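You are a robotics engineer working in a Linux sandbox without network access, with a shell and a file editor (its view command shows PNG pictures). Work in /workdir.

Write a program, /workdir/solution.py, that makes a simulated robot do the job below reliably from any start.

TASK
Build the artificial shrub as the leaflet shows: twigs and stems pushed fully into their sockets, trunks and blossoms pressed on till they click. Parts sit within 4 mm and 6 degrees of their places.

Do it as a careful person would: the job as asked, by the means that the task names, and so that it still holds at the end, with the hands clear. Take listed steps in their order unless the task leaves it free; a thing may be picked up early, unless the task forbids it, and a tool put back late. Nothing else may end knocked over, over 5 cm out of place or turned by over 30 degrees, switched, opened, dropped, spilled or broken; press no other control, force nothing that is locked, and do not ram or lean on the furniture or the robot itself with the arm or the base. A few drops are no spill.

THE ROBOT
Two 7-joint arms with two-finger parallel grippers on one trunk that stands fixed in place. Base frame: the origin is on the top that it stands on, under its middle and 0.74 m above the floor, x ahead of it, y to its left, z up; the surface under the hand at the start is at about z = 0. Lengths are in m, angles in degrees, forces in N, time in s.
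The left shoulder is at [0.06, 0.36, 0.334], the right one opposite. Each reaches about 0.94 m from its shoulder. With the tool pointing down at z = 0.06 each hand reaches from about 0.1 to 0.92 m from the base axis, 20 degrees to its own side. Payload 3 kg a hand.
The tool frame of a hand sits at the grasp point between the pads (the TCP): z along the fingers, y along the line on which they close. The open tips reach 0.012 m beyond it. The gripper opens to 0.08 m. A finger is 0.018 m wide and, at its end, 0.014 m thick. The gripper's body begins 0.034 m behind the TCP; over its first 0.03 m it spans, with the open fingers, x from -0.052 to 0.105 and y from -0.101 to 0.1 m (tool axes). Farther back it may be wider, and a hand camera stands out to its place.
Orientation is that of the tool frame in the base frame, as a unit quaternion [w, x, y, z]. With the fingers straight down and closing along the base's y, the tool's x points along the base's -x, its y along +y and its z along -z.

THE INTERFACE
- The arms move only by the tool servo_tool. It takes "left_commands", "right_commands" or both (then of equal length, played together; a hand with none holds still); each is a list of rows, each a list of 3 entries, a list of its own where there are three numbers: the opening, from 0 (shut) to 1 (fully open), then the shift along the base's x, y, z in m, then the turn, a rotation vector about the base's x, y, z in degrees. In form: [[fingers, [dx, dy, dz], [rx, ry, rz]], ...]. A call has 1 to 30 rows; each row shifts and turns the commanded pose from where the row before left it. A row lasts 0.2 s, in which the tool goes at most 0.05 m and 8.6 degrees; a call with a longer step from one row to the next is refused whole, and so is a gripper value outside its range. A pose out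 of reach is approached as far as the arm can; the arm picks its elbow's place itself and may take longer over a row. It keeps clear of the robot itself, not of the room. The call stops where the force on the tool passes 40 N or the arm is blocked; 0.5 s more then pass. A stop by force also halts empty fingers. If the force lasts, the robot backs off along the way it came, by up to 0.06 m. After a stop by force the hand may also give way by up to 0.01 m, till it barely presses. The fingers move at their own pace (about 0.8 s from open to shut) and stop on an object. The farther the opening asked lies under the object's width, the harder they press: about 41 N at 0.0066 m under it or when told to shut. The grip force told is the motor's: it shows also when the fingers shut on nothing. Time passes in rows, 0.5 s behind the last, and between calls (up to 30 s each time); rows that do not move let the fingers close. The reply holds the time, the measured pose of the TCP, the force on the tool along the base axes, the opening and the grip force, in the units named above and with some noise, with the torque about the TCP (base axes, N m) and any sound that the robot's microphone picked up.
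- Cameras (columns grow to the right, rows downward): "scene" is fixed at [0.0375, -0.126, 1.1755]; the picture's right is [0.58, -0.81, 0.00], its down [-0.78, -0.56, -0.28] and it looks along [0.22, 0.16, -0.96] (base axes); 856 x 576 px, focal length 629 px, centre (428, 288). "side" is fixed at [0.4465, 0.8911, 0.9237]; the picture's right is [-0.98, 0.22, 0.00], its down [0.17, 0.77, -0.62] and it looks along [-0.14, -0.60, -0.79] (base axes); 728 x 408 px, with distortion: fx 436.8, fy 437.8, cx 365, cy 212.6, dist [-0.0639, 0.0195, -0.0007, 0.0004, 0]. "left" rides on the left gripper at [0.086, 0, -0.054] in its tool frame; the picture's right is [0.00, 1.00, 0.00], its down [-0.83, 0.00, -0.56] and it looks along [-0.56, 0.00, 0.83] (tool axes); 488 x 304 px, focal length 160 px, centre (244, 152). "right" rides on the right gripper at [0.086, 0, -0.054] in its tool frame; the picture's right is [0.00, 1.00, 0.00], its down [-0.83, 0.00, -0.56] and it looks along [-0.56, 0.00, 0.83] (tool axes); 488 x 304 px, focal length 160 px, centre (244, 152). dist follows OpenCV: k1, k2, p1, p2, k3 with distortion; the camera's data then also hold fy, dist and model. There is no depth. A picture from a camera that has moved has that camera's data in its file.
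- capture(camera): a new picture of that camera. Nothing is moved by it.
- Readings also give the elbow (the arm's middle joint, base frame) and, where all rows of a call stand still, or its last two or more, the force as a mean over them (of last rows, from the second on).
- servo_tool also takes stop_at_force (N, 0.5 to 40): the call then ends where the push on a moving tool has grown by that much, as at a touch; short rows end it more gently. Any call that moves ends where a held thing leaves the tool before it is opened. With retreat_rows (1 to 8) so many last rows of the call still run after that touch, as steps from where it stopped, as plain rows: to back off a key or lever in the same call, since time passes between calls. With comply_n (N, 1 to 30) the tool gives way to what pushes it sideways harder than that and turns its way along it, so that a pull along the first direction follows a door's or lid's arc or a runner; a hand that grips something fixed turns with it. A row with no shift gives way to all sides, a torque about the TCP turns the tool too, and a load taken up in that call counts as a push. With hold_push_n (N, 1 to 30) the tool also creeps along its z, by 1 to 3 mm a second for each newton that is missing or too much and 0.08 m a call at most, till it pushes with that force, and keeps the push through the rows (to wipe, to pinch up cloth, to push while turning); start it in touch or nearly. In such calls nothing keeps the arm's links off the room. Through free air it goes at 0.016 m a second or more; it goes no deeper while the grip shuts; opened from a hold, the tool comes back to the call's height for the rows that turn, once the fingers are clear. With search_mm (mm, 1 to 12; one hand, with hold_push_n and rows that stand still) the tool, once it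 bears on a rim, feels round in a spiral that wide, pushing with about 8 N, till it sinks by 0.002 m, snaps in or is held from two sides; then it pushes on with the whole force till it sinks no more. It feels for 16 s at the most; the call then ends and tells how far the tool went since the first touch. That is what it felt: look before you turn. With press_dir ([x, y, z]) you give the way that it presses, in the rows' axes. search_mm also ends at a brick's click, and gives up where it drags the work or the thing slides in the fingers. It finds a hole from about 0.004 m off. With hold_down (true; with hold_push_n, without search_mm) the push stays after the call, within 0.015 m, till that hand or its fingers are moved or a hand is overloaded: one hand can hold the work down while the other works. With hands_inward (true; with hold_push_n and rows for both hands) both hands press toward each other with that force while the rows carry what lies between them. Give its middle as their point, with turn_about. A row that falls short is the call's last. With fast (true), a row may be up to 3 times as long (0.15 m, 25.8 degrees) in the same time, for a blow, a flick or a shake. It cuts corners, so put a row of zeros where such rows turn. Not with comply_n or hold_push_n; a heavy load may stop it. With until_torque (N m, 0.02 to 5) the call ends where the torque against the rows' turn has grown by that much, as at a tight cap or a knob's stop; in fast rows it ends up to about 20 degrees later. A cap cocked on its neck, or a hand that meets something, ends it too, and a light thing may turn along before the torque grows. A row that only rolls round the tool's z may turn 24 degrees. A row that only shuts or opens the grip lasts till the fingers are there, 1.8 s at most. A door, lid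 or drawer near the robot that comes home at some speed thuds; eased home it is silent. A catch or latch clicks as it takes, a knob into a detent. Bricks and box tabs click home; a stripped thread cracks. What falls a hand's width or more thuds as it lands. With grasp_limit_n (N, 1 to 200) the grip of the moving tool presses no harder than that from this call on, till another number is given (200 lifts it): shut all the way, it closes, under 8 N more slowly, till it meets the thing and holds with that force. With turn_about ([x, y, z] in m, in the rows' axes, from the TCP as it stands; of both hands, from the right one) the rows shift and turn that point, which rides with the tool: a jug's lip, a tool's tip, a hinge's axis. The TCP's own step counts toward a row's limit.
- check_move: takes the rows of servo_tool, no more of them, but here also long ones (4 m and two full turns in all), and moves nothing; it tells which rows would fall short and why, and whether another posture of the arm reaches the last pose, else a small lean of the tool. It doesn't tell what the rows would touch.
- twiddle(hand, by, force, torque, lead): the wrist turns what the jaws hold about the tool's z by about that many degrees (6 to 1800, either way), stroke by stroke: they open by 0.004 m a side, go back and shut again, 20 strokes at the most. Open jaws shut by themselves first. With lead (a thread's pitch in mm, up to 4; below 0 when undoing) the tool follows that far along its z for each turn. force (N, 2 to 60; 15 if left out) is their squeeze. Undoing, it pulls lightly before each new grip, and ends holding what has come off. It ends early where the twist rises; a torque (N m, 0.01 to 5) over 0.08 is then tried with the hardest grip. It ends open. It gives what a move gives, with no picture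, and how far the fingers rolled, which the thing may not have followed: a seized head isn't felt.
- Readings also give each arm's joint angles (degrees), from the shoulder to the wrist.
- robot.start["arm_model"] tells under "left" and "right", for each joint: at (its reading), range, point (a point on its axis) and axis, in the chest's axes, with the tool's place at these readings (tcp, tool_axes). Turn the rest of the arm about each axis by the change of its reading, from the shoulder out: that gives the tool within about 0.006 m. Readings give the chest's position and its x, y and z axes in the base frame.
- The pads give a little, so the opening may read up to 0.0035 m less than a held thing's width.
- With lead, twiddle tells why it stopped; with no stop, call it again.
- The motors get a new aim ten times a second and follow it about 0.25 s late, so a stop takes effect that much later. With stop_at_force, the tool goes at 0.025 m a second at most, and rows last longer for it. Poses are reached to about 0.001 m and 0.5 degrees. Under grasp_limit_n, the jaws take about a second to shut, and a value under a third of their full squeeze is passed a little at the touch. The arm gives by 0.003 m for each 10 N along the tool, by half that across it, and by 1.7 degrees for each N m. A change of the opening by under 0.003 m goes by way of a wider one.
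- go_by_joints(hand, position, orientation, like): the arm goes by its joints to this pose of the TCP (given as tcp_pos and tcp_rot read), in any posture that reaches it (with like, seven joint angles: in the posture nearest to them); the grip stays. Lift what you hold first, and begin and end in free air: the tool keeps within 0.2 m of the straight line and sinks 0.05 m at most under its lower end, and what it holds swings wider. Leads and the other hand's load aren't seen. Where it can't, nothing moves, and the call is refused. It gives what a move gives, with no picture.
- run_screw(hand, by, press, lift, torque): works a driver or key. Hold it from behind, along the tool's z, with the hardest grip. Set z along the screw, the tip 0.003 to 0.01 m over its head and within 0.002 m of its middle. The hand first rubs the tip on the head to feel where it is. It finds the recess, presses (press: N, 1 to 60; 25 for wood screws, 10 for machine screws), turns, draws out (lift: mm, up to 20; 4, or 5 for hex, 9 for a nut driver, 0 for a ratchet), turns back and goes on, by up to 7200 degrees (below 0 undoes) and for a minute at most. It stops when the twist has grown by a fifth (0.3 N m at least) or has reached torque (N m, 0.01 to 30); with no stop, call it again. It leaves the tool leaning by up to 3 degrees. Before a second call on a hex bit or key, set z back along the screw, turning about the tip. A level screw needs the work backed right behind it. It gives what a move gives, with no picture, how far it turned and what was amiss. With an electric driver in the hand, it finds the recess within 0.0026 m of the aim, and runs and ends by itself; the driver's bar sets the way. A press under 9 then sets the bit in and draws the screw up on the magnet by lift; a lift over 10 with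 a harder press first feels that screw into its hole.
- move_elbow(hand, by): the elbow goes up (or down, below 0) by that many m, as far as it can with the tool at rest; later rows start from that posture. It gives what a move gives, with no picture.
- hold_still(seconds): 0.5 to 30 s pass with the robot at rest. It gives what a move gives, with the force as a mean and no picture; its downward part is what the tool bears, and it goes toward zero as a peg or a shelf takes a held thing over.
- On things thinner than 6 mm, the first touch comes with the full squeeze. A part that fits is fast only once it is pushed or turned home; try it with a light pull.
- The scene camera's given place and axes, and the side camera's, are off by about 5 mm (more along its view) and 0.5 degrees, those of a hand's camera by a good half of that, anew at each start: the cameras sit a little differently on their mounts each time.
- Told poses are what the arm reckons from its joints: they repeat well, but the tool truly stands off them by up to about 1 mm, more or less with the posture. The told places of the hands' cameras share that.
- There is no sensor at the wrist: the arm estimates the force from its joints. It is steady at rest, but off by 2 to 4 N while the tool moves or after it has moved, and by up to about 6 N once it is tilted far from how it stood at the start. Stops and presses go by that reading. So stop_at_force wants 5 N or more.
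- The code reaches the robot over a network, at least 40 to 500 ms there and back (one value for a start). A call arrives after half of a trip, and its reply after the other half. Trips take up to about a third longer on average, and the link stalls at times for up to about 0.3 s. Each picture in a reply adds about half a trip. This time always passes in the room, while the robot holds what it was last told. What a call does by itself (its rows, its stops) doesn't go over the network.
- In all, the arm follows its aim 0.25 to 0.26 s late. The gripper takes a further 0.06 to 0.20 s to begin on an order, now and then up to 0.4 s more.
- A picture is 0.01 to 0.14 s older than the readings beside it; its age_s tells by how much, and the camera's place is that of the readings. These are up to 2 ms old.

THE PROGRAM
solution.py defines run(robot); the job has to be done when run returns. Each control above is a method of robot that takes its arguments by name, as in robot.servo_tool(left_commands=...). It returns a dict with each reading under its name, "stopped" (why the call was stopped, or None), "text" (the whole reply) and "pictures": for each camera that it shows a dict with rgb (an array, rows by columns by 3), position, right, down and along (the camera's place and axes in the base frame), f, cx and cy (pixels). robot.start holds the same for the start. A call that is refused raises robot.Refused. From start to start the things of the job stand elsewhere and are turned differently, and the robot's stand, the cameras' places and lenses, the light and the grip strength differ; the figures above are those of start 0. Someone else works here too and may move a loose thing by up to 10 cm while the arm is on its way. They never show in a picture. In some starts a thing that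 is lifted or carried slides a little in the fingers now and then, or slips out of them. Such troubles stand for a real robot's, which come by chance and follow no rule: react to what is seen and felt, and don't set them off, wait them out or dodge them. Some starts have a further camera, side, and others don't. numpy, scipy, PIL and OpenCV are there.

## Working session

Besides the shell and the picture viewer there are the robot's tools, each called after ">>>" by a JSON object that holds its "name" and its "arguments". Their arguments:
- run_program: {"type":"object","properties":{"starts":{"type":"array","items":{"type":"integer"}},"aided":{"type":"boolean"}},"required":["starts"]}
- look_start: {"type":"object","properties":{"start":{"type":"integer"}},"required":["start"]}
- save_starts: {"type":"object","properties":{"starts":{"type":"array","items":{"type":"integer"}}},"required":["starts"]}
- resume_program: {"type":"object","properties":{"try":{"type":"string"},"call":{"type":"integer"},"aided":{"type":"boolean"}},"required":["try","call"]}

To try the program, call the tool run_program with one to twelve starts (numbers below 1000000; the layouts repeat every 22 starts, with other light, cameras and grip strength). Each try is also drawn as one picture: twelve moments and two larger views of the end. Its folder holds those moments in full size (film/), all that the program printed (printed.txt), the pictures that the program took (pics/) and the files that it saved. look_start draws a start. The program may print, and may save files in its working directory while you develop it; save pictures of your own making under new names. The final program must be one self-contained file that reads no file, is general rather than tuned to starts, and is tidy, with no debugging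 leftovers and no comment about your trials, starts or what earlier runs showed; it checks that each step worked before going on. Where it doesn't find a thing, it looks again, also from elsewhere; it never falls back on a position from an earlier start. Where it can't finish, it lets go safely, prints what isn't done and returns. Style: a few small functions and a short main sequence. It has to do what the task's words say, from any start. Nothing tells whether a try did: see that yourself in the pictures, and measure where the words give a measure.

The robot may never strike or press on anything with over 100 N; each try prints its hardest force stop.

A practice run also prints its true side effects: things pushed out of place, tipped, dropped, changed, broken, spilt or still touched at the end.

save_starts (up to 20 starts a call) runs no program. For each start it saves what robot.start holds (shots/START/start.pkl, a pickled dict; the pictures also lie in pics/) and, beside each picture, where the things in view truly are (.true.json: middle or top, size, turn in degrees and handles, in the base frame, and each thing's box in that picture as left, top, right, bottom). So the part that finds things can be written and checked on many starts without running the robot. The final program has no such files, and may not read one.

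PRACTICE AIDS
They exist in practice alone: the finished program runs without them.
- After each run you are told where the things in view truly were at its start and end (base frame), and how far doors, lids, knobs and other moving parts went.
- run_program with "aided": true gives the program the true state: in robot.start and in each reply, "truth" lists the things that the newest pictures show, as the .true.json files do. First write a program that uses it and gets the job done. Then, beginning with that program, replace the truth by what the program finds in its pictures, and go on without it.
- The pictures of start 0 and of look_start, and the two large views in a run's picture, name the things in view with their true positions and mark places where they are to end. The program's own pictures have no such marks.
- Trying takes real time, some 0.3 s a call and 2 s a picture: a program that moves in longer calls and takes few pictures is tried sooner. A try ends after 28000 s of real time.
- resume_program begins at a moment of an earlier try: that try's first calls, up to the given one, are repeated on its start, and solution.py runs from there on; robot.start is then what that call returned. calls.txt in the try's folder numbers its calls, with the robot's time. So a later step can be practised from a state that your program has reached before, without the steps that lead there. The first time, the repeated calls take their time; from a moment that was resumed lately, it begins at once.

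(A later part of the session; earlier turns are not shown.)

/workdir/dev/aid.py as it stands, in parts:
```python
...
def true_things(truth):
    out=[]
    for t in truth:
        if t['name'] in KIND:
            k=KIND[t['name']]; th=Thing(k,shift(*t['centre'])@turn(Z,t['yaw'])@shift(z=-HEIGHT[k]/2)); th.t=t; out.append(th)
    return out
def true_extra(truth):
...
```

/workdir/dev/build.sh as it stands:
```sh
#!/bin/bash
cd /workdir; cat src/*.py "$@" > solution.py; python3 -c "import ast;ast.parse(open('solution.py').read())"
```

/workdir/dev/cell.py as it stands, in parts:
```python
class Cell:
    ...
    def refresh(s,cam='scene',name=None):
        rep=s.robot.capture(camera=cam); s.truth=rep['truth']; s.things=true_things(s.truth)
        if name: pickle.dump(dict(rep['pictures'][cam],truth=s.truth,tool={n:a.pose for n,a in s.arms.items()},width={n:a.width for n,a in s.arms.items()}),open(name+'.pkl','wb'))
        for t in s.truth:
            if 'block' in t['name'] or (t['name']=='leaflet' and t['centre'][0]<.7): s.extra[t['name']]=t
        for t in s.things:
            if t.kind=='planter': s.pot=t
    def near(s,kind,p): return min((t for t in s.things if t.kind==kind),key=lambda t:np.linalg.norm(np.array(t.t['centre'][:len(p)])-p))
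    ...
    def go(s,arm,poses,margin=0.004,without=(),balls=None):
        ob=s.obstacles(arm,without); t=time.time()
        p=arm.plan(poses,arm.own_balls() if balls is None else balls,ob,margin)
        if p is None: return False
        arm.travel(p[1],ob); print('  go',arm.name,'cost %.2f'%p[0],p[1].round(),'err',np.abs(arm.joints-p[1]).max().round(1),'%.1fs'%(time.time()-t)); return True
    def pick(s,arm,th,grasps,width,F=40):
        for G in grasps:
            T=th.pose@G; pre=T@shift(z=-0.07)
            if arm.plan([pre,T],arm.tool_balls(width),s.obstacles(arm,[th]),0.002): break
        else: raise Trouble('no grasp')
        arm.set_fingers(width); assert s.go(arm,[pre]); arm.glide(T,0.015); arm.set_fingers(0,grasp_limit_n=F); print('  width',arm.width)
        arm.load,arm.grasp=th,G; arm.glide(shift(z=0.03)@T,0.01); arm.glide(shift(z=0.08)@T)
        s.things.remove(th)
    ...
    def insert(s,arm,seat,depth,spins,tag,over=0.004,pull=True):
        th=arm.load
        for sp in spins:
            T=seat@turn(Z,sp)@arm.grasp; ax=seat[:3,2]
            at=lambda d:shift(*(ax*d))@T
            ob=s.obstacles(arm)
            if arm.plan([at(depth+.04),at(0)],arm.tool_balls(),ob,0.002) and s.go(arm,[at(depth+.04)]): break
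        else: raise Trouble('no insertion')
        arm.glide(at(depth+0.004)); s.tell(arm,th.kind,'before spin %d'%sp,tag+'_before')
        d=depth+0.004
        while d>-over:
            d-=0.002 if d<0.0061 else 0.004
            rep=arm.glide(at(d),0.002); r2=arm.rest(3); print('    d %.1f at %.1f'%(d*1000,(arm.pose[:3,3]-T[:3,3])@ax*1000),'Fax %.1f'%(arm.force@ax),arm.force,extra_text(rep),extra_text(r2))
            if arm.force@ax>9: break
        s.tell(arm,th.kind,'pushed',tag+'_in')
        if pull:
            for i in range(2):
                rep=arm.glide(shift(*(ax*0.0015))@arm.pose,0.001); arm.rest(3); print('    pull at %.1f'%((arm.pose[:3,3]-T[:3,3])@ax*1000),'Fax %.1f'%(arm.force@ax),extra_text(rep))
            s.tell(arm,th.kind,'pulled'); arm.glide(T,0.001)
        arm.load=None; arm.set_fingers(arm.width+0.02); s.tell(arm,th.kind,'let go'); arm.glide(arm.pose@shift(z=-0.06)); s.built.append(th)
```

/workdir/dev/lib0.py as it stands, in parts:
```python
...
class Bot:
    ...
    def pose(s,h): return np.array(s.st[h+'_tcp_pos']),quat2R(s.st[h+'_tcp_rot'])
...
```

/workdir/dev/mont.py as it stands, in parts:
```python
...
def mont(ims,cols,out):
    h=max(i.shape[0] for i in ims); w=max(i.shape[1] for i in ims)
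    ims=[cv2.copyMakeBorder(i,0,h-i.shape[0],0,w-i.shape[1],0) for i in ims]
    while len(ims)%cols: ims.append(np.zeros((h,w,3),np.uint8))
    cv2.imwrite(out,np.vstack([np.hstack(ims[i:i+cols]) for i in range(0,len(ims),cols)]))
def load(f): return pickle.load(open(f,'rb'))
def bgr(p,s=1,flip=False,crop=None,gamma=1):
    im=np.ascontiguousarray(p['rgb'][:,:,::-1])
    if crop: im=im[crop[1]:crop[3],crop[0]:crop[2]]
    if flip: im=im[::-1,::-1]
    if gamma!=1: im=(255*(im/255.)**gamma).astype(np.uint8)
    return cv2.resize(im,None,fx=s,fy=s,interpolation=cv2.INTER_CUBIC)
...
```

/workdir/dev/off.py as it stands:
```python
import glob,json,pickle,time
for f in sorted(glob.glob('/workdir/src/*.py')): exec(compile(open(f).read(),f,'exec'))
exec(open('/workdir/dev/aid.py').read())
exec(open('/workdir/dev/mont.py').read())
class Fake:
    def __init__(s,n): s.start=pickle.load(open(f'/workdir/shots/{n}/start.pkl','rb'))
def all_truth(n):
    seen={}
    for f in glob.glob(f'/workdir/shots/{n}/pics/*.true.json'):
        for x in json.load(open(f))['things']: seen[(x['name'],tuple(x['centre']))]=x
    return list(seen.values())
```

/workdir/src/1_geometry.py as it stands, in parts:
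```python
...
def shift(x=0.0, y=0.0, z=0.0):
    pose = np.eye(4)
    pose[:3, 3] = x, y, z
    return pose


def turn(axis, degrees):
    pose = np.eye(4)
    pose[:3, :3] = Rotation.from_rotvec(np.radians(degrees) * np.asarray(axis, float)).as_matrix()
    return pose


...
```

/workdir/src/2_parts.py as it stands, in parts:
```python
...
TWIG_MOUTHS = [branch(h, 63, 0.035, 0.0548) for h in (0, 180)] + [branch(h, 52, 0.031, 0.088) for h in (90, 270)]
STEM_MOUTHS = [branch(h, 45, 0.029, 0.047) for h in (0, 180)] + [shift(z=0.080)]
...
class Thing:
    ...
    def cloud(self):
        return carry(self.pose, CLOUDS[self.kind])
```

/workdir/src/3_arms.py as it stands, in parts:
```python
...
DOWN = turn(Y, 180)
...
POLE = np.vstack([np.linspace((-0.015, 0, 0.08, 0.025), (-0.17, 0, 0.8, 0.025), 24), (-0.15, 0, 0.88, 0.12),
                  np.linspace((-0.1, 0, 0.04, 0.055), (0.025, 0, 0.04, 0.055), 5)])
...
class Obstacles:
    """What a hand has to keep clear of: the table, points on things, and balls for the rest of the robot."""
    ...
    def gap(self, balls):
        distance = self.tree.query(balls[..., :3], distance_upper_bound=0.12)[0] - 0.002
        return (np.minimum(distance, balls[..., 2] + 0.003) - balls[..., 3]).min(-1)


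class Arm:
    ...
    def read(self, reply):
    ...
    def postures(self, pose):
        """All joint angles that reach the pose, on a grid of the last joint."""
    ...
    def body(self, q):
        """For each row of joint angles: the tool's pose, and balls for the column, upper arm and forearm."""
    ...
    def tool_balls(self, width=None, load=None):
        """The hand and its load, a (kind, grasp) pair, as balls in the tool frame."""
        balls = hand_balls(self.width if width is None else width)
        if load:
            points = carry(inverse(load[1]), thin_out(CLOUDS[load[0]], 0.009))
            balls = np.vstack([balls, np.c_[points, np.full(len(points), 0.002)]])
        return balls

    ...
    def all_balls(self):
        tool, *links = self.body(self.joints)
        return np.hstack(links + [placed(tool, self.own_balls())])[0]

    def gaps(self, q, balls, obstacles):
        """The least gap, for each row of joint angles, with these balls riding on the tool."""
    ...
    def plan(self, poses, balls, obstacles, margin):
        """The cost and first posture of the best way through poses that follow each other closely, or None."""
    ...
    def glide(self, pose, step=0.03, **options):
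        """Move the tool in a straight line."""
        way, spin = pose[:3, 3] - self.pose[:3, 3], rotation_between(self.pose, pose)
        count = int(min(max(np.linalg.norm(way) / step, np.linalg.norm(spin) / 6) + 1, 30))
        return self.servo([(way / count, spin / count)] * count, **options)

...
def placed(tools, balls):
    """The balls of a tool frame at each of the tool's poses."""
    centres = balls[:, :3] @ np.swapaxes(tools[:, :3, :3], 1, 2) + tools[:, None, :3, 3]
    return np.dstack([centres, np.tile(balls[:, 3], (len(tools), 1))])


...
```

>>> {"name": "resume_program", "arguments": {"try": "008_start15", "call": 48, "aided": true}}

```text
start 15: the program ran to its end; ended at 112 s after 44 calls; force stops 0; side effects: none; picture: runs/013_start15/film.png
truly, at the start (base frame, m): green moss ring middle [0.276, -0.51, 0.008], turned -68.0 degrees; leafy twig middle [0.385, 0.253, 0.086], turned -45.0 degrees; leafy twig middle [0.385, 0.161, 0.086], turned -45.0 degrees; leafy twig middle [0.385, 0.069, 0.086], turned -45.0 degrees; leafy twig middle [0.447, -0.186, 0.076], turned -1.0 degrees; flower stem middle [0.36, -0.302, 0.055], turned -45.0 degrees; flower stem middle [0.444, -0.426, 0.045], turned 58.0 degrees; flower stem middle [0.251, -0.376, 0.045], turned 107.0 degrees; long lower trunk middle [0.164, -0.044, 0.053], turned 98.0 degrees; short upper trunk middle [0.273, 0.275, 0.04], turned -113.0 degrees; pink camellia blossom middle [0.18, -0.476, 0.015], turned 128.0 degrees; pink camellia blossom middle [0.206, -0.162, 0.015], turned -154.0 degrees; pink camellia blossom middle [0.184, -0.271, 0.015], turned -16.0 degrees; leaflet middle [0.61, -0.504, 0.133], turned -89.0 degrees; stem block middle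 [0.36, -0.39, 0.013], turned -90.0 degrees; weighted white planter middle [0.32, -0.15, 0.04], turned -90.0 degrees
truly, at the end (base frame, m): green moss ring middle [0.32, -0.15, 0.074], turned -68.0 degrees; leafy twig middle [0.385, 0.253, 0.086], turned -45.0 degrees; leafy twig middle [0.385, 0.161, 0.086], turned -45.0 degrees; leafy twig middle [0.385, 0.069, 0.086], turned -45.0 degrees; leafy twig middle [0.447, -0.186, 0.076], turned -1.0 degrees; flower stem middle [0.36, -0.302, 0.055], turned -45.0 degrees; flower stem middle [0.444, -0.426, 0.045], turned 58.0 degrees; flower stem middle [0.251, -0.376, 0.045], turned 107.0 degrees; long lower trunk middle [0.32, -0.15, 0.111], turned 90.0 degrees; short upper trunk middle [0.32, -0.15, 0.188], turned 90.0 degrees; pink camellia blossom middle [0.18, -0.476, 0.015], turned 128.0 degrees; pink camellia blossom middle [0.206, -0.162, 0.015], turned -154.0 degrees; pink camellia blossom middle [0.184, -0.271, 0.015], turned -16.0 degrees; leaflet middle [0.61, -0.504, 0.133], turned -89.0 degrees
upper
  go left cost -0.42 [-45. -39.  -9. 137.  -6.  82. -51.] err 1.3 1.1s
  go right cost 0.72 [ 45.  39.  30.  98. -24.  50. 109.] err 1.6 2.3s
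  width 0.0145
  go right cost 0.27 [  69.  -40.  -31.  160.  -23.   58. -123.] err 0.4 7.7s
   before spin 0 w 0.0145 F [-0.3 -0.6 -0.7] rel [ 0.1 -0.  30.1] [0.32, -0.149, 0.208] 90.0 0 pot [0.32, -0.15, 0.04] -90.0 0
    d 16.0 at 16.1 Fax -0.5 [ 0.  -0.1 -0.5]  
    d 12.0 at 11.6 Fax 0.2 [0.9 0.1 0.2]  
    d 8.0 at 8.1 Fax 0.0 [0.6 0.2 0. ]  
    d 4.0 at 4.2 Fax 0.6 [-0.7  0.7  0.6]  
    d 2.0 at 1.6 Fax 1.9 [-0.2  0.1  1.9]  
    d 0.0 at 0.7 Fax 1.1 [-0.6 -0.4  1.1] heard: snap 
    d -2.0 at 0.8 Fax 8.7 [-5.7  0.   8.7]  
    d -4.0 at 0.7 Fax 21.6 [-7.4 -4.9 21.6]  
   pushed w 0.0145 F [-7.4 -4.9 21.6] rel [-0.  -0.5 30.7] [0.32, -0.149, 0.188] 90.0 0 pot [0.32, -0.15, 0.04] -90.0 0
    pull at 0.6 Fax 16.0 
    pull at 0.6 Fax 12.9 
   pulled w 0.0145 F [-2.6 -1.7 12.9] rel [ 0.1  0.3 30.6] [0.32, -0.15, 0.188] 90.0 0 pot [0.32, -0.15, 0.04] -90.0 0
   let go w 0.0345 F [ 0.8  0.8 -0.3] rel [ 0.1  0.2 30.6] [0.32, -0.15, 0.188] 90.0 0 pot [0.32, -0.15, 0.04] -90.0 0
  go right cost -0.25 [  8. -48. -23. 139. -17.  87.  -7.] err 0.6 1.5s
[{'name': 'long lower trunk', 'centre': [0.32, -0.15, 0.111], 'size': [0.077, 0.072, 0.106], 'yaw': 90.0, 'tilt': 0, 'foot_top_z': [0.058, 0.164]}, {'name': 'short upper trunk', 'centre': [0.32, -0.15, 0.188], 'size': [0.069, 0.021, 0.08], 'yaw': 90.0, 'tilt': 0, 'foot_top_z': [0.148, 0.228]}]
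```

```bash
cd /workdir && tail -3 runs/013_start15/calls.txt && cat > dev/e9.py <<'E'
def run(robot):
    c=Cell(robot); c.built=[]; L,R=c.arms['left'],c.arms['right']
    c.pot=Thing('planter',shift(.32,-.15,0)@turn(Z,-90)); c.pot.t=dict(tilt=0,centre=0,yaw=0)
    low=shift(.32,-.15,.058)@turn(Z,90)
    up=low@shift(z=0.106-0.016)
    for i,xy in enumerate(((.36,-.302),(.444,-.426),(.251,-.376))):
        c.go(R,[shift(.15,-.7,.45)@DOWN]); c.refresh(); print('stem',i)
        c.pick(R,c.near('stem',xy),[shift(z=0.081)@turn(Z,a)@DOWN for a in (0,180,90,270,45,135,225,315)],0.04)
        c.insert(R,up@STEM_MOUTHS[[2,1,0][i]]@shift(z=-0.02),0.02,(0,180,90,270,45,135,225,315),f'stem{i}',over=0.006,pull=False)
    c.go(R,[shift(.15,-.7,.45)@DOWN]); c.refresh(); print([t.t for t in c.things if t.kind in('stem',)])
    c.refresh('side','side')
E
sed -i 's/if arm.force@ax>9: break/if arm.force@ax>5: break/' dev/cell.py
dev/build.sh dev/aid.py dev/cell.py dev/e9.py
```

```text
90 111.4 s go_by_joints
91 111.5 s capture
92 111.6 s capture
```

>>> {"name": "resume_program", "arguments": {"try": "013_start15", "call": 92, "aided": true}}

```text
start 15: the program crashed; ended at 166 s after 43 calls; force stops 0; side effects: fc stem1 is still touched; picture: runs/014_start15/film.png
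truly, at the start (base frame, m): green moss ring middle [0.276, -0.51, 0.008], turned -68.0 degrees; leafy twig middle [0.385, 0.253, 0.086], turned -45.0 degrees; leafy twig middle [0.385, 0.161, 0.086], turned -45.0 degrees; leafy twig middle [0.385, 0.069, 0.086], turned -45.0 degrees; leafy twig middle [0.447, -0.186, 0.076], turned -1.0 degrees; flower stem middle [0.36, -0.302, 0.055], turned -45.0 degrees; flower stem middle [0.444, -0.426, 0.045], turned 58.0 degrees; flower stem middle [0.251, -0.376, 0.045], turned 107.0 degrees; long lower trunk middle [0.164, -0.044, 0.053], turned 98.0 degrees; short upper trunk middle [0.273, 0.275, 0.04], turned -113.0 degrees; pink camellia blossom middle [0.18, -0.476, 0.015], turned 128.0 degrees; pink camellia blossom middle [0.206, -0.162, 0.015], turned -154.0 degrees; pink camellia blossom middle [0.184, -0.271, 0.015], turned -16.0 degrees; leaflet middle [0.61, -0.504, 0.133], turned -89.0 degrees; stem block middle [0.36, -0.39, 0.013], turned -90.0 degrees; weighted white planter middle [0.32, -0.15, 0.04], turned -90.0 degrees
truly, at the end (base frame, m): green moss ring middle [0.32, -0.15, 0.074], turned -68.0 degrees; leafy twig middle [0.385, 0.253, 0.086], turned -45.0 degrees; leafy twig middle [0.385, 0.161, 0.086], turned -45.0 degrees; leafy twig middle [0.385, 0.069, 0.086], turned -45.0 degrees; leafy twig middle [0.447, -0.186, 0.076], turned -1.0 degrees; flower stem middle [0.32, -0.15, 0.253], turned 90.0 degrees; flower stem middle [0.445, -0.425, 0.124], turned 58.0 degrees; flower stem middle [0.251, -0.376, 0.045], turned 107.0 degrees; long lower trunk middle [0.32, -0.15, 0.111], turned 90.0 degrees; short upper trunk middle [0.32, -0.15, 0.188], turned 90.0 degrees; pink camellia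 blossom middle [0.18, -0.476, 0.015], turned 128.0 degrees; pink camellia blossom middle [0.206, -0.162, 0.015], turned -154.0 degrees; pink camellia blossom middle [0.184, -0.271, 0.015], turned -16.0 degrees; stem block middle [0.36, -0.39, 0.013], turned -90.0 degrees; leaflet middle [0.61, -0.504, 0.133], turned -89.0 degrees; weighted white planter middle [0.32, -0.15, 0.04], turned -90.0 degrees
  go right cost -0.46 [-36. -44. -28. 136. -20.  85. -55.] err 0.4 0.8s
stem 0
  go right cost 1.09 [-47. -52.  72. 167.  63.  56.  13.] err 0.3 1.9s
  width 0.0093
  go right cost -0.26 [ -7. -52.  39. 151.  31.  76. -79.] err 1.0 3.1s
   before spin 0 w 0.0093 F [-0.1 -1.6  0.3] rel [-1.4 -0.1 37.7] [0.32, -0.149, 0.276] 90.0 1 pot [0.32, -0.15, 0.04] -90.0 0
    d 20.0 at 20.1 Fax 0.8 [-0.3 -0.1  0.8]  
    d 16.0 at 16.0 Fax -0.1 [ 0.3 -0.2 -0.1]  
    d 12.0 at 11.6 Fax 0.7 [0.6 0.2 0.7]  
    d 8.0 at 7.8 Fax 0.0 [-0.4 -1.   0. ]  
    d 4.0 at 4.3 Fax -0.3 [ 0.9  0.2 -0.3]  
    d 2.0 at 2.0 Fax -1.3 [-0.9 -1.2 -1.3]  
    d 0.0 at 0.9 Fax 1.5 [-0.2 -0.4  1.5]  
    d -2.0 at 0.8 Fax 10.1 [-1.2 -1.5 10.1]  
   pushed w 0.0093 F [-1.2 -1.5 10.1] rel [-0.7  0.7 36.8] [0.32, -0.149, 0.253] 90.0 1 pot [0.32, -0.15, 0.04] -90.0 0
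   let go w 0.0293 F [ 0.4 -0.4  0.2] rel [ 0.3  0.7 36.8] [0.32, -0.15, 0.253] 90.0 0 pot [0.32, -0.15, 0.04] -90.0 0
  go right cost -0.39 [-83. -38.   6. 137.   4.  81. -79.] err 3.9 1.9s
stem 1
  go right cost -0.31 [-77. -18.  74. 156.  33.  33. -91.] err 2.9 1.1s
  width 0.0093
Traceback (most recent call last):
  File "solution.py", line 473, in run
    c.insert(R,up@STEM_MOUTHS[[2,1,0][i]]@shift(z=-0.02),0.02,(0,180,90,270,45,135,225,315),f'stem{i}',over=0.006,pull=False)
    ~~~~~~~~^^^^^^^^^^^^^^^^^^^^^^^^^^^^^^^^^^^^^^^^^^^^^^^^^^^^^^^^^^^^^^^^^^^^^^^^^^^^^^^^^^^^^^^^^^^^^^^^^^^^^^^^^^^^^^^^^
  File "solution.py", line 452, in insert
    else: raise Trouble('no insertion')
          ^^^^^^^^^^^^^^^^^^^^^^^^^^^^^
<run_path>.Trouble: no insertion
```

```bash
cd /workdir && tail -16 runs/014_start15/calls.txt && cat > dev/e10.py <<'E'
def run(robot):
    c=Cell(robot); c.built=[]; L,R=c.arms['left'],c.arms['right']
    c.pot=Thing('planter',shift(.32,-.15,0)@turn(Z,-90)); c.pot.t=dict(tilt=0,centre=0,yaw=0)
    low=shift(.32,-.15,.058)@turn(Z,90)
    up=low@shift(z=0.106-0.016)
    c.refresh()
    c.pick(R,c.near('blossom',(.184,-.271)),[shift(z=0.012)@turn(Z,a)@DOWN for a in (0,180,90,270,45,135,225,315)],0.07,F=20)
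    c.things=[t for t in c.things if t.t['centre'][2]<0.1]
    c.obstacles=lambda arm,without=(): Obstacles(np.array([[5,5,5.]]),POLE)
    R.glide(shift(*R.pose[:2,3],0.36)@R.pose@shift(*-(R.pose[:3,:3].T@R.pose[:3,3])))
    c.insert(R,up@shift(z=0.06+0.079),0.012,(0,180,90,270,45,135,225,315),f'blos',over=0.008,pull=True)
    R.glide(shift(z=0.05)@R.pose); c.refresh(); print([t.t for t in c.things if t.kind in('blossom',)])
    c.refresh('side','side')
E
sed -i 's/if arm.force@ax>5: break/if arm.force@ax>25: break/; s/d-=0.002 if d<0.0061 else 0.004/d-=0.001 if d<0.0061 else 0.004/' dev/cell.py
dev/build.sh dev/aid.py dev/cell.py dev/e10.py
```

```text
120 146.0 s servo_tool
121 146.9 s servo_tool
122 148.1 s servo_tool
123 148.2 s capture
124 149.8 s servo_tool
125 149.9 s capture
126 151.1 s servo_tool
127 152.9 s go_by_joints
128 155.6 s go_by_joints
129 155.7 s capture
130 157.4 s servo_tool
131 160.1 s go_by_joints
132 161.8 s servo_tool
133 163.5 s servo_tool
134 164.8 s servo_tool
135 165.9 s servo_tool
```

>>> {"name": "resume_program", "arguments": {"try": "014_start15", "call": 129, "aided": true}}

```text
start 15: the program crashed; ended at 156 s after 2 calls; force stops 0; side effects: none; picture: runs/015_start15/film.png
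truly, at the start (base frame, m): green moss ring middle [0.276, -0.51, 0.008], turned -68.0 degrees; leafy twig middle [0.385, 0.253, 0.086], turned -45.0 degrees; leafy twig middle [0.385, 0.161, 0.086], turned -45.0 degrees; leafy twig middle [0.385, 0.069, 0.086], turned -45.0 degrees; leafy twig middle [0.447, -0.186, 0.076], turned -1.0 degrees; flower stem middle [0.36, -0.302, 0.055], turned -45.0 degrees; flower stem middle [0.444, -0.426, 0.045], turned 58.0 degrees; flower stem middle [0.251, -0.376, 0.045], turned 107.0 degrees; long lower trunk middle [0.164, -0.044, 0.053], turned 98.0 degrees; short upper trunk middle [0.273, 0.275, 0.04], turned -113.0 degrees; pink camellia blossom middle [0.18, -0.476, 0.015], turned 128.0 degrees; pink camellia blossom middle [0.206, -0.162, 0.015], turned -154.0 degrees; pink camellia blossom middle [0.184, -0.271, 0.015], turned -16.0 degrees; leaflet middle [0.61, -0.504, 0.133], turned -89.0 degrees; stem block middle [0.36, -0.39, 0.013], turned -90.0 degrees; weighted white planter middle [0.32, -0.15, 0.04], turned -90.0 degrees
truly, at the end (base frame, m): green moss ring middle [0.32, -0.15, 0.074], turned -68.0 degrees; leafy twig middle [0.385, 0.253, 0.086], turned -45.0 degrees; leafy twig middle [0.385, 0.161, 0.086], turned -45.0 degrees; leafy twig middle [0.385, 0.069, 0.086], turned -45.0 degrees; leafy twig middle [0.447, -0.186, 0.076], turned -1.0 degrees; flower stem middle [0.32, -0.15, 0.253], turned 90.0 degrees; flower stem middle [0.444, -0.426, 0.045], turned 58.0 degrees; flower stem middle [0.251, -0.376, 0.045], turned 107.0 degrees; long lower trunk middle [0.32, -0.15, 0.111], turned 90.0 degrees; short upper trunk middle [0.32, -0.15, 0.188], turned 90.0 degrees; pink camellia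 blossom middle [0.18, -0.476, 0.015], turned 128.0 degrees; pink camellia blossom middle [0.206, -0.162, 0.015], turned -154.0 degrees; pink camellia blossom middle [0.184, -0.271, 0.015], turned -16.0 degrees
Traceback (most recent call last):
  File "solution.py", line 471, in run
    c.pick(R,c.near('blossom',(.184,-.271)),[shift(z=0.012)@turn(Z,a)@DOWN for a in (0,180,90,270,45,135,225,315)],0.07,F=20)
    ~~~~~~^^^^^^^^^^^^^^^^^^^^^^^^^^^^^^^^^^^^^^^^^^^^^^^^^^^^^^^^^^^^^^^^^^^^^^^^^^^^^^^^^^^^^^^^^^^^^^^^^^^^^^^^^^^^^^^^^^^
  File "solution.py", line 438, in pick
    else: raise Trouble('no grasp')
          ^^^^^^^^^^^^^^^^^^^^^^^^^
<run_path>.Trouble: no grasp
```

```bash
cd /workdir && ls runs/010_start15/*.pkl runs/013_start15/*.pkl runs/014_start15/*.pkl; python3 - <<'E'
exec(open('dev/mont.py').read())
fs=['runs/010_start15/twig0_before.pkl','runs/010_start15/twig2_before.pkl','runs/013_start15/upper_before.pkl','runs/014_start15/stem0_before.pkl']
mont([bgr(load(f),3,crop=(124,10,364,230)) for f in fs],2,'tmp/a.png')
import json,glob
S={}
for f in glob.glob('shots/*/pics/*.true.json'):
    for t in json.load(open(f))['things']:
        if t['centre'][0]<.7: S.setdefault(t['name'],set()).add(tuple(t['size']))
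for k,v in S.items(): print(k,v)
E
```

```text
runs/010_start15/twig0_before.pkl
runs/010_start15/twig0_in.pkl
runs/010_start15/twig1_before.pkl
runs/010_start15/twig1_in.pkl
runs/010_start15/twig2_before.pkl
runs/010_start15/twig2_in.pkl
runs/013_start15/side.pkl
runs/013_start15/upper_before.pkl
runs/013_start15/upper_in.pkl
runs/014_start15/stem0_before.pkl
runs/014_start15/stem0_in.pkl
green moss ring {(0.054, 0.054, 0.016)}
leafy twig {(0.075, 0.077, 0.152)}
flower stem {(0.07, 0.068, 0.089)}
long lower trunk {(0.077, 0.072, 0.106)}
short upper trunk {(0.069, 0.021, 0.08)}
pink camellia blossom {(0.046, 0.046, 0.029)}
leaflet {(0.42, 0.193, 0.265)}
stem block {(0.23, 0.05, 0.026)}
weighted white planter {(0.129, 0.129, 0.08)}
twig block {(0.32, 0.05, 0.026)}
```

View /workdir/tmp/a.png

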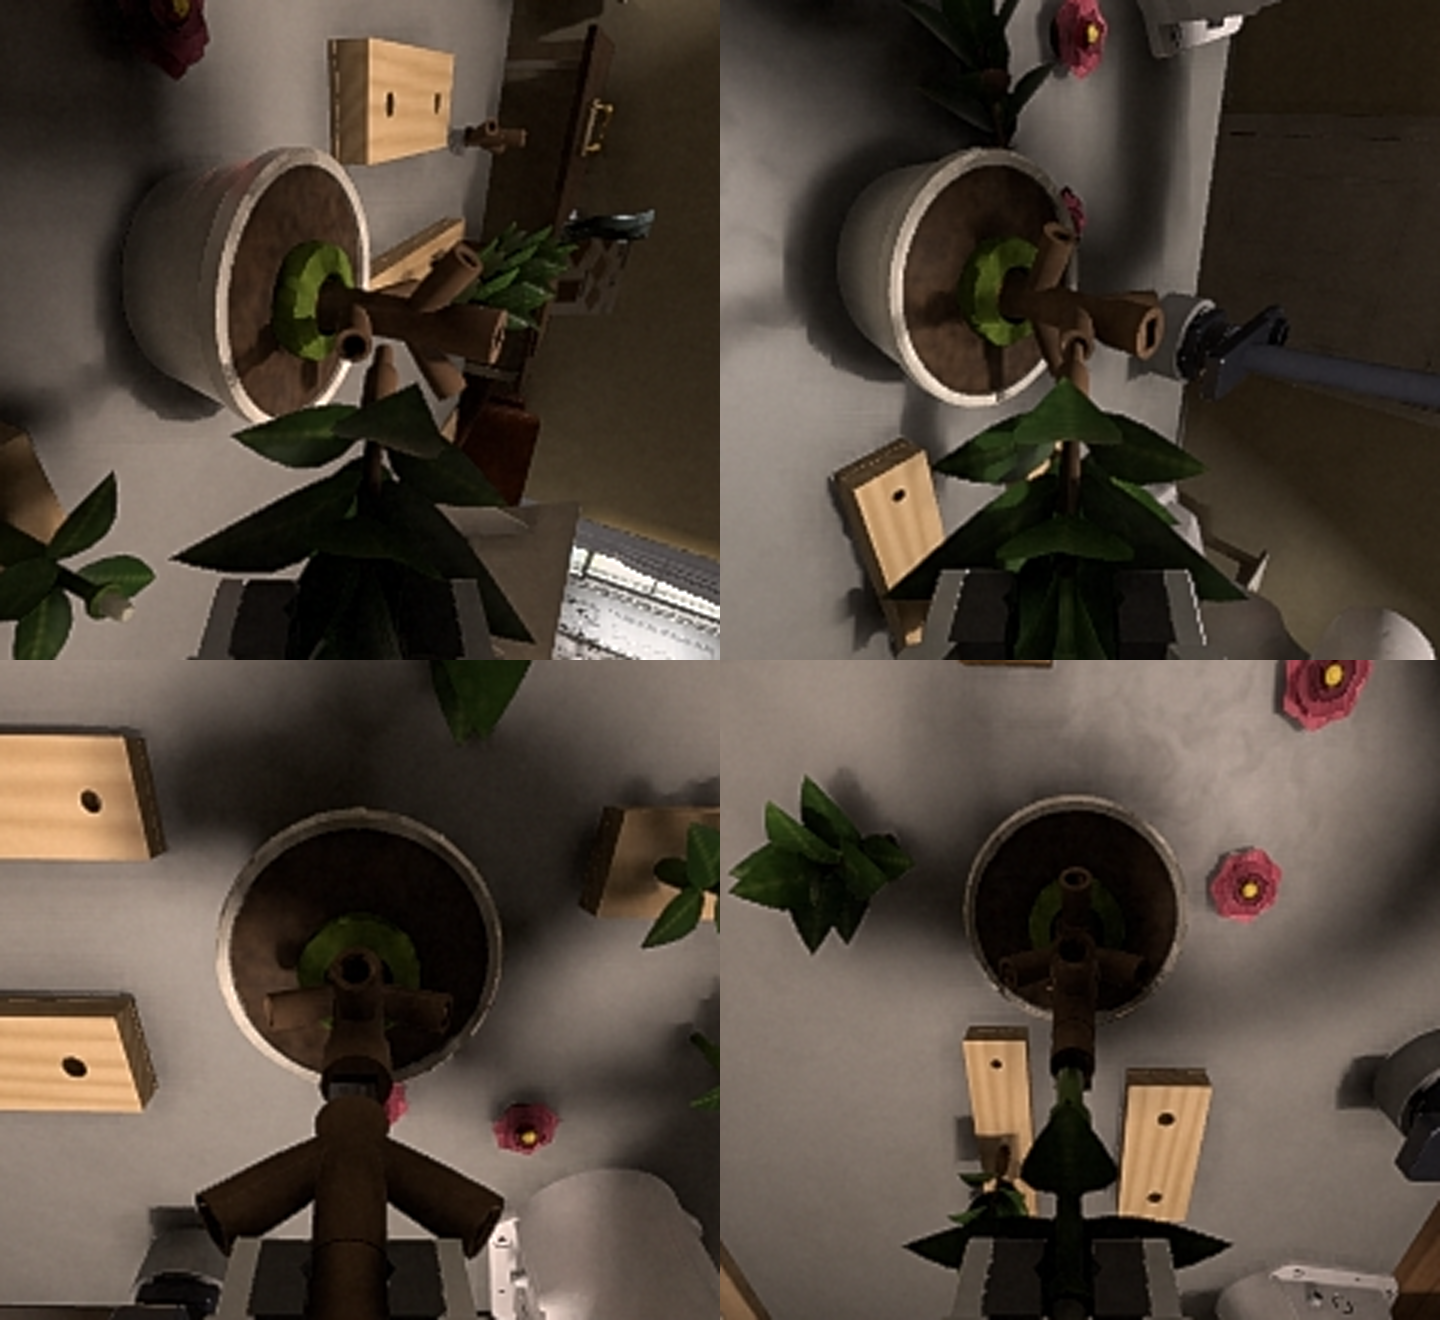

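```bash
cd /workdir
cat > dev/p1.py <<'E'
exec(open('/workdir/dev/off.py').read())
GRIPS={'ring':(0.017,range(0,360,30),0.054,0.078),'lower':(0.095,(90,270),0.021,0.05),'upper':(0.068,range(0,360,30),0.015,0.045),
 'twig':(0.131,(90,270),0.02,0.05),'stem':(0.080,range(0,360,30),0.0095,0.04),'blossom':(0.017,range(0,360,30),0.044,0.072)}
TILTS=(0,15,-15,30,-30,45,-45,60,-60)
def grasps(kind):
    h,azs,w,o=GRIPS[kind]
    return [(t,a,shift(z=h)@turn(Z,a)@DOWN@turn(Y,t)) for t in TILTS for a in azs]
def job(n):
    r=Fake(n); arms=[Arm(r,'left'),Arm(r,'right')]
    for a in arms:
        s=1 if a.name=='left' else -1
        a.joints=np.array([-70*s,-20,0,115,0,85,0.])
    tr=all_truth(n); th=true_things(tr)
    pots=[t for t in th if t.kind=='planter']
    if not pots:
        sb=[t for t in tr if t['name'] in('stem block','twig block')][0]
        y=sb['centre'][1]+(.245 if sb['name']=='stem block' else -.265); y=min((-.15,-.05,.05,.15),key=lambda v:abs(v-y))
        pots=[Thing('planter',shift(.32,y,0)@turn(Z,-90))]
    pot=pots[0]; loose=[t for t in th if t.kind!='planter' and t.t['tilt']==0]
    extra=true_extra([t for t in tr if t['centre'][0]<.7]); built=[pot]
    low=pot.pose@shift(z=.058); up=low@shift(z=.09)
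    st=[up@m@shift(z=-.02) for m in STEM_MOUTHS]
    steps=[('ring',pot.pose@shift(z=.066)),('lower',low)]+[('twig',low@m@shift(z=-.0205)) for m in TWIG_MOUTHS]+[('upper',up)]+[('stem',s) for s in st]+[('blossom',s@shift(z=.079)) for s in st]
    out=[]; t0=time.time()
    for kind,seat in steps:
        cands=sorted([t for t in loose if t.kind==kind],key=lambda t:np.linalg.norm(t.pose[:2,3]-pot.pose[:2,3]))
        if not cands: out.append(kind+':lying'); built.append(Thing(kind,seat)); continue
        t=cands[0]; loose.remove(t); best=None
        pts=np.vstack([x.cloud() for x in loose+built]+extra)
        obs={a:Obstacles(pts,np.vstack([POLE,b.all_balls()])) for a,b in (arms,arms[::-1])}
        spins=(0,180) if kind in('lower','upper') else range(0,360,30)
        for tilt,az,G in grasps(kind):
            for a in arms:
                T=t.pose@G; o=GRIPS[kind][3]
                if not a.plan([T@shift(z=-.06),T,shift(z=.025)@T],a.tool_balls(o),obs[a],.003 if kind not in('ring','blossom') else 0): continue
                for sp in spins:
                    P=seat@turn(Z,sp)@G
                    if a.plan([shift(*(seat[:3,2]*.05))@P,P,P@shift(z=-.05)],a.tool_balls(o),obs[a],.003 if kind not in('ring',) else -.002): best=(a.name[0],tilt); break
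                if best: break
            if best: break
        out.append('%s:%s'%(kind[:2],'%s%d'%best if best else 'FAIL(%.2f,%.2f)'%tuple(t.pose[:2,3]))); built.append(Thing(kind,seat))
    print(n,'y=%.2f'%pot.pose[1,3],' '.join(out),'%.0fs'%(time.time()-t0),flush=True)
if __name__=='__main__':
    r=Fake(0); a=Arm(r,'left'); print(a.body([-70,-20,0,115,0,85,0.])[0][0].round(2), a.low, a.high)
    for n in range(22): job(n)
E
timeout 550 python3 dev/p1.py
```

```text
[[-0.34 -0.94 -0.    0.21]
 [-0.94  0.34 -0.    0.78]
 [ 0.    0.   -1.    0.5 ]
 [ 0.    0.    0.    1.  ]] [-164.  -99. -164.    6. -164.  -33. -209.] [164.  99. 164. 174. 164. 179. 119.]
0 y=0.15 ri:l0 lo:l60 tw:r-15 tw:l0 tw:l0 tw:l30 up:r0 st:l-45 st:r15 st:l0 bl:l-15 bl:r15 bl:r-15 2s
1 y=0.15 ri:r0 lo:r0 tw:l0 tw:l0 tw:l30 tw:l30 up:r0 st:l0 st:r15 st:l0 bl:r0 bl:l15 bl:r0 1s
2 y=-0.15 ri:r0 lo:r0 tw:r0 tw:l0 tw:l0 tw:l15 up:r-15 st:FAIL(0.15,-0.21) st:l30 st:r0 bl:r15 bl:r0 bl:r0 3s
3 y=-0.05 ri:r0 lo:r30 tw:r15 tw:l0 tw:l0 tw:l15 up:l-30 st:l0 st:l15 st:r0 bl:r0 bl:l0 bl:r0 1s
4 y=-0.05 ri:r0 lo:r0 tw:r15 tw:l0 tw:l0 tw:l15 up:r0 st:l0 st:l0 st:r0 bl:l0 bl:r0 bl:r15 1s
5 y=0.05 ri:l0 lo:r15 tw:l0 tw:l15 tw:l15 tw:l15 up:l-15 st:r15 st:l0 st:r0 bl:r15 bl:r0 bl:r15 2s
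6 y=-0.15 ri:r0 lo:r15 tw:r0 tw:l0 tw:l0 tw:l15 up:r0 st:r15 st:r0 stem:lying bl:r30 bl:r15 bl:FAIL(0.22,-0.30) 2s
7 y=0.15 ri:l0 lower:lying tw:l0 tw:l30 tw:l0 tw:l30 up:l-30 st:l0 st:l15 st:l0 bl:r0 bl:l15 bl:l0 2s
8 y=0.15 ri:l0 lo:l45 tw:l0 tw:l0 tw:l0 tw:l30 up:l0 st:l60 st:l15 st:r0 bl:l-15 bl:r15 bl:r15 1s
9 y=-0.05 ri:l0 lo:r15 tw:r15 tw:l0 tw:l0 tw:l15 up:r0 st:l0 st:r0 st:r45 bl:r15 bl:r0 bl:r0 1s
10 y=0.05 ri:l0 lo:r0 tw:l0 tw:l15 tw:r0 tw:l15 up:r15 st:r0 st:l0 st:l15 bl:r15 bl:l15 bl:r0 1s
11 y=0.15 ri:l45 lo:l30 tw:r0 tw:l0 tw:l0 tw:l30 up:l0 st:l60 st:l15 st:l0 bl:l0 bl:l15 bl:FAIL(0.04,-0.09) 4s
12 y=-0.05 ri:r0 lo:l60 tw:r15 tw:l0 tw:l0 tw:l45 up:r0 st:r15 st:r0 st:l30 bl:r15 bl:l0 bl:r15 3s
13 y=0.05 ri:FAIL(0.23,-0.37) lo:l30 tw:l0 tw:l15 tw:l0 tw:l15 up:FAIL(0.21,0.08) st:r60 st:l0 st:r0 bl:l0 bl:l0 bl:r15 3s
14 y=0.05 ri:l0 lo:r-15 tw:l0 tw:l15 tw:l0 tw:l45 up:r0 st:r0 st:l0 st:l15 bl:l-15 bl:l0 bl:r0 1s
15 y=-0.15 ri:r0 lo:l0 tw:r0 tw:r0 tw:l0 tw:l15 up:r0 st:r30 st:r15 st:r0 bl:l-30 bl:r-15 bl:r15 2s
16 y=-0.05 ri:l0 lo:r0 tw:r15 tw:l0 tw:l0 tw:l15 up:r0 st:l0 st:r0 st:r15 bl:r-15 bl:r-15 bl:r15 1s
17 y=0.15 ri:r0 lo:r0 tw:l0 tw:l0 tw:l0 tw:l30 up:l15 st:r0 st:l15 st:l0 bl:r-15 bl:r15 bl:r0 1s
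18 y=0.05 ri:l0 lo:r0 tw:l0 tw:l15 tw:l0 tw:l15 up:r-15 st:l-30 st:l0 st:r0 bl:r0 bl:r15 bl:r15 1s
19 y=0.05 ri:r0 lo:r0 tw:l0 tw:l15 tw:l45 tw:l15 up:r0 st:r0 st:r0 st:l15 bl:l45 bl:r0 bl:r0 3s
20 y=-0.15 ri:r0 lower:lying tw:r0 tw:l0 tw:l0 tw:l15 up:r0 st:r15 st:l0 stem:lying bl:FAIL(0.21,-0.25) bl:r0 bl:r0 2s
21 y=0.05 ri:l0 lo:r0 tw:l0 tw:l15 tw:l30 tw:l15 up:r0 st:r15 st:l0 st:r0 bl:r-30 bl:r15 bl:r15 1s
```

```bash
cd /workdir && sed -i 's/np.array(\[-70\*s,-20/np.array([-80,-20/' dev/p1.py && timeout 550 python3 dev/p1.py | tail -22
```

```text
0 y=0.15 ri:l0 lo:l60 tw:r0 tw:l0 tw:l0 tw:l30 up:l0 st:l-45 st:l15 st:l0 bl:l-15 bl:l15 bl:l-15 2s
1 y=0.15 ri:r0 lo:r0 tw:l0 tw:l0 tw:l30 tw:l30 up:l0 st:l0 st:l15 st:l0 bl:r0 bl:l15 bl:l0 1s
2 y=-0.15 ri:r0 lo:r0 tw:r0 tw:l0 tw:l0 tw:l0 up:l15 st:FAIL(0.15,-0.21) st:r45 st:r0 bl:l15 bl:r0 bl:r0 3s
3 y=-0.05 ri:r0 lo:r30 tw:r15 tw:l0 tw:l0 tw:l15 up:l-30 st:l0 st:l0 st:r0 bl:r0 bl:l0 bl:r0 1s
4 y=-0.05 ri:r0 lo:r0 tw:r15 tw:l0 tw:l0 tw:l15 up:r0 st:l0 st:l0 st:r0 bl:l0 bl:r0 bl:r15 1s
5 y=0.05 ri:l0 lo:r0 tw:l0 tw:l15 tw:l15 tw:l15 up:l-15 st:l15 st:l0 st:l0 bl:l15 bl:r0 bl:l15 1s
6 y=-0.15 ri:r0 lo:r0 tw:r0 tw:l0 tw:l0 tw:l0 up:l0 st:l15 st:r0 stem:lying bl:r15 bl:l15 bl:FAIL(0.22,-0.30) 2s
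7 y=0.15 ri:l0 lower:lying tw:l0 tw:l30 tw:l0 tw:l30 up:l-30 st:l0 st:l15 st:l0 bl:l0 bl:l15 bl:r15 1s
8 y=0.15 ri:l0 lo:l45 tw:l0 tw:l0 tw:l0 tw:l30 up:l0 st:l60 st:l15 st:l0 bl:l-15 bl:l15 bl:r15 1s
9 y=-0.05 ri:l0 lo:r15 tw:r15 tw:l0 tw:l0 tw:l15 up:r0 st:l0 st:l0 st:r45 bl:l15 bl:l0 bl:r0 1s
10 y=0.05 ri:l45 lo:r0 tw:l0 tw:l15 tw:r0 tw:l15 up:r15 st:l0 st:l0 st:r15 bl:r15 bl:l15 bl:r0 3s
11 y=0.15 ri:l45 lo:l30 tw:r0 tw:l0 tw:l0 tw:l30 up:l0 st:l60 st:l15 st:l0 bl:l0 bl:l15 bl:l30 3s
12 y=-0.05 ri:r0 lo:l60 tw:r15 tw:l0 tw:l0 tw:l45 up:l0 st:l0 st:l0 st:l15 bl:l15 bl:l0 bl:l0 1s
13 y=0.05 ri:FAIL(0.23,-0.37) lo:l30 tw:l0 tw:l15 tw:l0 tw:l15 up:FAIL(0.21,0.08) st:r60 st:l0 st:l0 bl:l0 bl:l0 bl:l0 3s
14 y=0.05 ri:l0 lo:r-15 tw:l0 tw:l15 tw:l0 tw:l45 up:r0 st:l0 st:l0 st:l15 bl:l-15 bl:l0 bl:r0 1s
15 y=-0.15 ri:r0 lo:l0 tw:r0 tw:l0 tw:l0 tw:l0 up:r0 st:r30 st:r15 st:r0 bl:l-30 bl:FAIL(0.18,-0.27) bl:r15 2s
16 y=-0.05 ri:l0 lo:r0 tw:r15 tw:l0 tw:l0 tw:l15 up:l0 st:l0 st:r0 st:r15 bl:l-15 bl:l0 bl:r15 1s
17 y=0.15 ri:l0 lo:r0 tw:l0 tw:l0 tw:l0 tw:l30 up:l15 st:l0 st:l15 st:l0 bl:l-15 bl:r15 bl:r0 1s
18 y=0.05 ri:FAIL(0.21,-0.27) lo:r0 tw:l0 tw:l15 tw:l0 tw:l15 up:r-15 st:l-30 st:l0 st:l0 bl:r0 bl:l0 bl:r15 4s
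19 y=0.05 ri:r0 lo:r0 tw:l0 tw:l15 tw:l45 tw:l15 up:l0 st:l0 st:l0 st:l0 bl:l45 bl:l0 bl:r0 4s
20 y=-0.15 ri:r0 lower:lying tw:r0 tw:l0 tw:l0 tw:l0 up:l0 st:r15 st:l15 stem:lying bl:FAIL(0.21,-0.25) bl:r0 bl:r0 2s
21 y=0.05 ri:l0 lo:r0 tw:l0 tw:l15 tw:l30 tw:l15 up:l0 st:l15 st:l0 st:r0 bl:r-30 bl:r15 bl:l0 1s
```

```bash
cd /workdir && cat > dev/p2.py <<'E'
exec(open('/workdir/dev/p1.py').read().split("if __name__")[0])
def dbg(n,kind,xy):
    r=Fake(n); arms=[Arm(r,'left'),Arm(r,'right')]
    for a in arms: a.joints=np.array([-80,-20,0,115,0,85,0.])
    tr=all_truth(n); th=true_things(tr); t=min((x for x in th if x.kind==kind),key=lambda x:np.linalg.norm(x.pose[:2,3]-xy))
    pts=np.vstack([x.cloud() for x in th if x is not t]+true_extra([t for t in tr if t['centre'][0]<.7]))
    for a,b in (arms,arms[::-1]):
        ob=Obstacles(pts,np.vstack([POLE,b.all_balls()])); row=[]
        for tilt in TILTS:
            cnt=[0,0,0,0]
            for tl,az,G in grasps(kind):
                if tl!=tilt: continue
                T=t.pose@G; bl=a.tool_balls(GRIPS[kind][3])
                q=a.postures(T); hg=ob.gap(placed(T[None],bl))[0]>0
                cnt[0]+=len(q)>0; cnt[1]+=len(q)>0 and hg; cnt[2]+=len(q)>0 and a.gaps(q,bl,ob).max()>0
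                cnt[3]+=a.plan([T@shift(z=-.06),T,shift(z=.025)@T],bl,ob,0) is not None
            row.append('%d:%s'%(tilt,'/'.join(map(str,cnt))))
        print(n,kind,a.name,' '.join(row))
dbg(13,'ring',(.23,-.37));dbg(18,'ring',(.21,-.27));dbg(15,'blossom',(.18,-.27));dbg(6,'blossom',(.22,-.3));dbg(20,'blossom',(.21,-.25));dbg(2,'stem',(.15,-.21));dbg(13,'upper',(.21,.08))
E
python3 dev/p2.py
```

```text
13 ring left 0:12/12/5/0 15:10/10/3/1 -15:10/9/2/2 30:8/7/3/3 -30:8/5/1/0 45:7/2/0/0 -45:7/0/0/0 60:6/0/0/0 -60:6/0/0/0
13 ring right 0:12/12/9/0 15:10/10/7/5 -15:10/9/6/4 30:9/8/5/2 -30:9/6/3/0 45:11/6/3/2 -45:11/0/0/0 60:12/0/0/0 -60:12/0/0/0
18 ring left 0:12/12/7/0 15:12/12/5/5 -15:12/12/5/5 30:12/12/5/5 -30:12/8/4/2 45:10/10/5/5 -45:10/0/0/0 60:7/0/0/0 -60:7/0/0/0
18 ring right 0:12/12/9/0 15:10/10/9/6 -15:10/10/9/6 30:9/9/6/4 -30:9/5/4/1 45:11/9/5/5 -45:11/0/0/0 60:12/0/0/0 -60:12/0/0/0
15 blossom left 0:12/9/0/0 15:12/9/2/2 -15:12/7/2/2 30:12/9/3/3 -30:12/7/1/0 45:11/4/1/0 -45:11/0/0/0 60:8/0/0/0 -60:7/0/0/0
15 blossom right 0:12/9/5/0 15:9/7/2/2 -15:9/5/2/2 30:9/8/4/1 -30:9/6/2/0 45:12/4/1/0 -45:12/0/0/0 60:12/0/0/0 -60:12/0/0/0
6 blossom left 0:12/12/6/0 15:12/12/4/4 -15:12/11/3/3 30:12/12/5/5 -30:12/10/4/3 45:8/5/2/1 -45:8/0/0/0 60:8/0/0/0 -60:8/0/0/0
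6 blossom right 0:12/12/7/0 15:10/10/7/5 -15:10/9/6/4 30:10/10/6/3 -30:10/8/5/1 45:12/9/4/3 -45:12/0/0/0 60:12/0/0/0 -60:12/0/0/0
20 blossom left 0:12/2/1/1 15:12/5/3/2 -15:12/2/0/0 30:12/3/2/2 -30:12/1/0/0 45:11/1/0/0 -45:11/0/0/0 60:8/0/0/0 -60:7/0/0/0
20 blossom right 0:12/2/2/0 15:10/4/4/3 -15:10/1/1/1 30:10/3/2/2 -30:10/1/0/0 45:12/2/0/0 -45:12/0/0/0 60:12/0/0/0 -60:12/0/0/0
2 stem left 0:12/12/9/7 15:12/12/5/5 -15:12/12/5/5 30:12/12/5/5 -30:12/11/4/4 45:12/12/6/6 -45:12/9/3/3 60:11/11/4/4 -60:11/10/3/1
2 stem right 0:12/12/12/0 15:9/9/7/0 -15:9/9/7/1 30:7/7/4/2 -30:7/6/2/0 45:8/8/6/5 -45:8/5/3/2 60:11/10/5/4 -60:11/9/4/1
13 upper left 0:12/12/12/12 15:12/12/12/12 -15:12/12/12/12 30:12/12/12/12 -30:12/9/9/8 45:12/9/9/6 -45:12/9/9/5 60:12/5/4/1 -60:12/5/4/1
13 upper right 0:12/12/12/12 15:12/12/12/12 -15:12/12/12/12 30:12/12/12/12 -30:12/9/9/7 45:12/9/9/6 -45:12/9/8/5 60:11/5/4/1 -60:11/5/4/0
```

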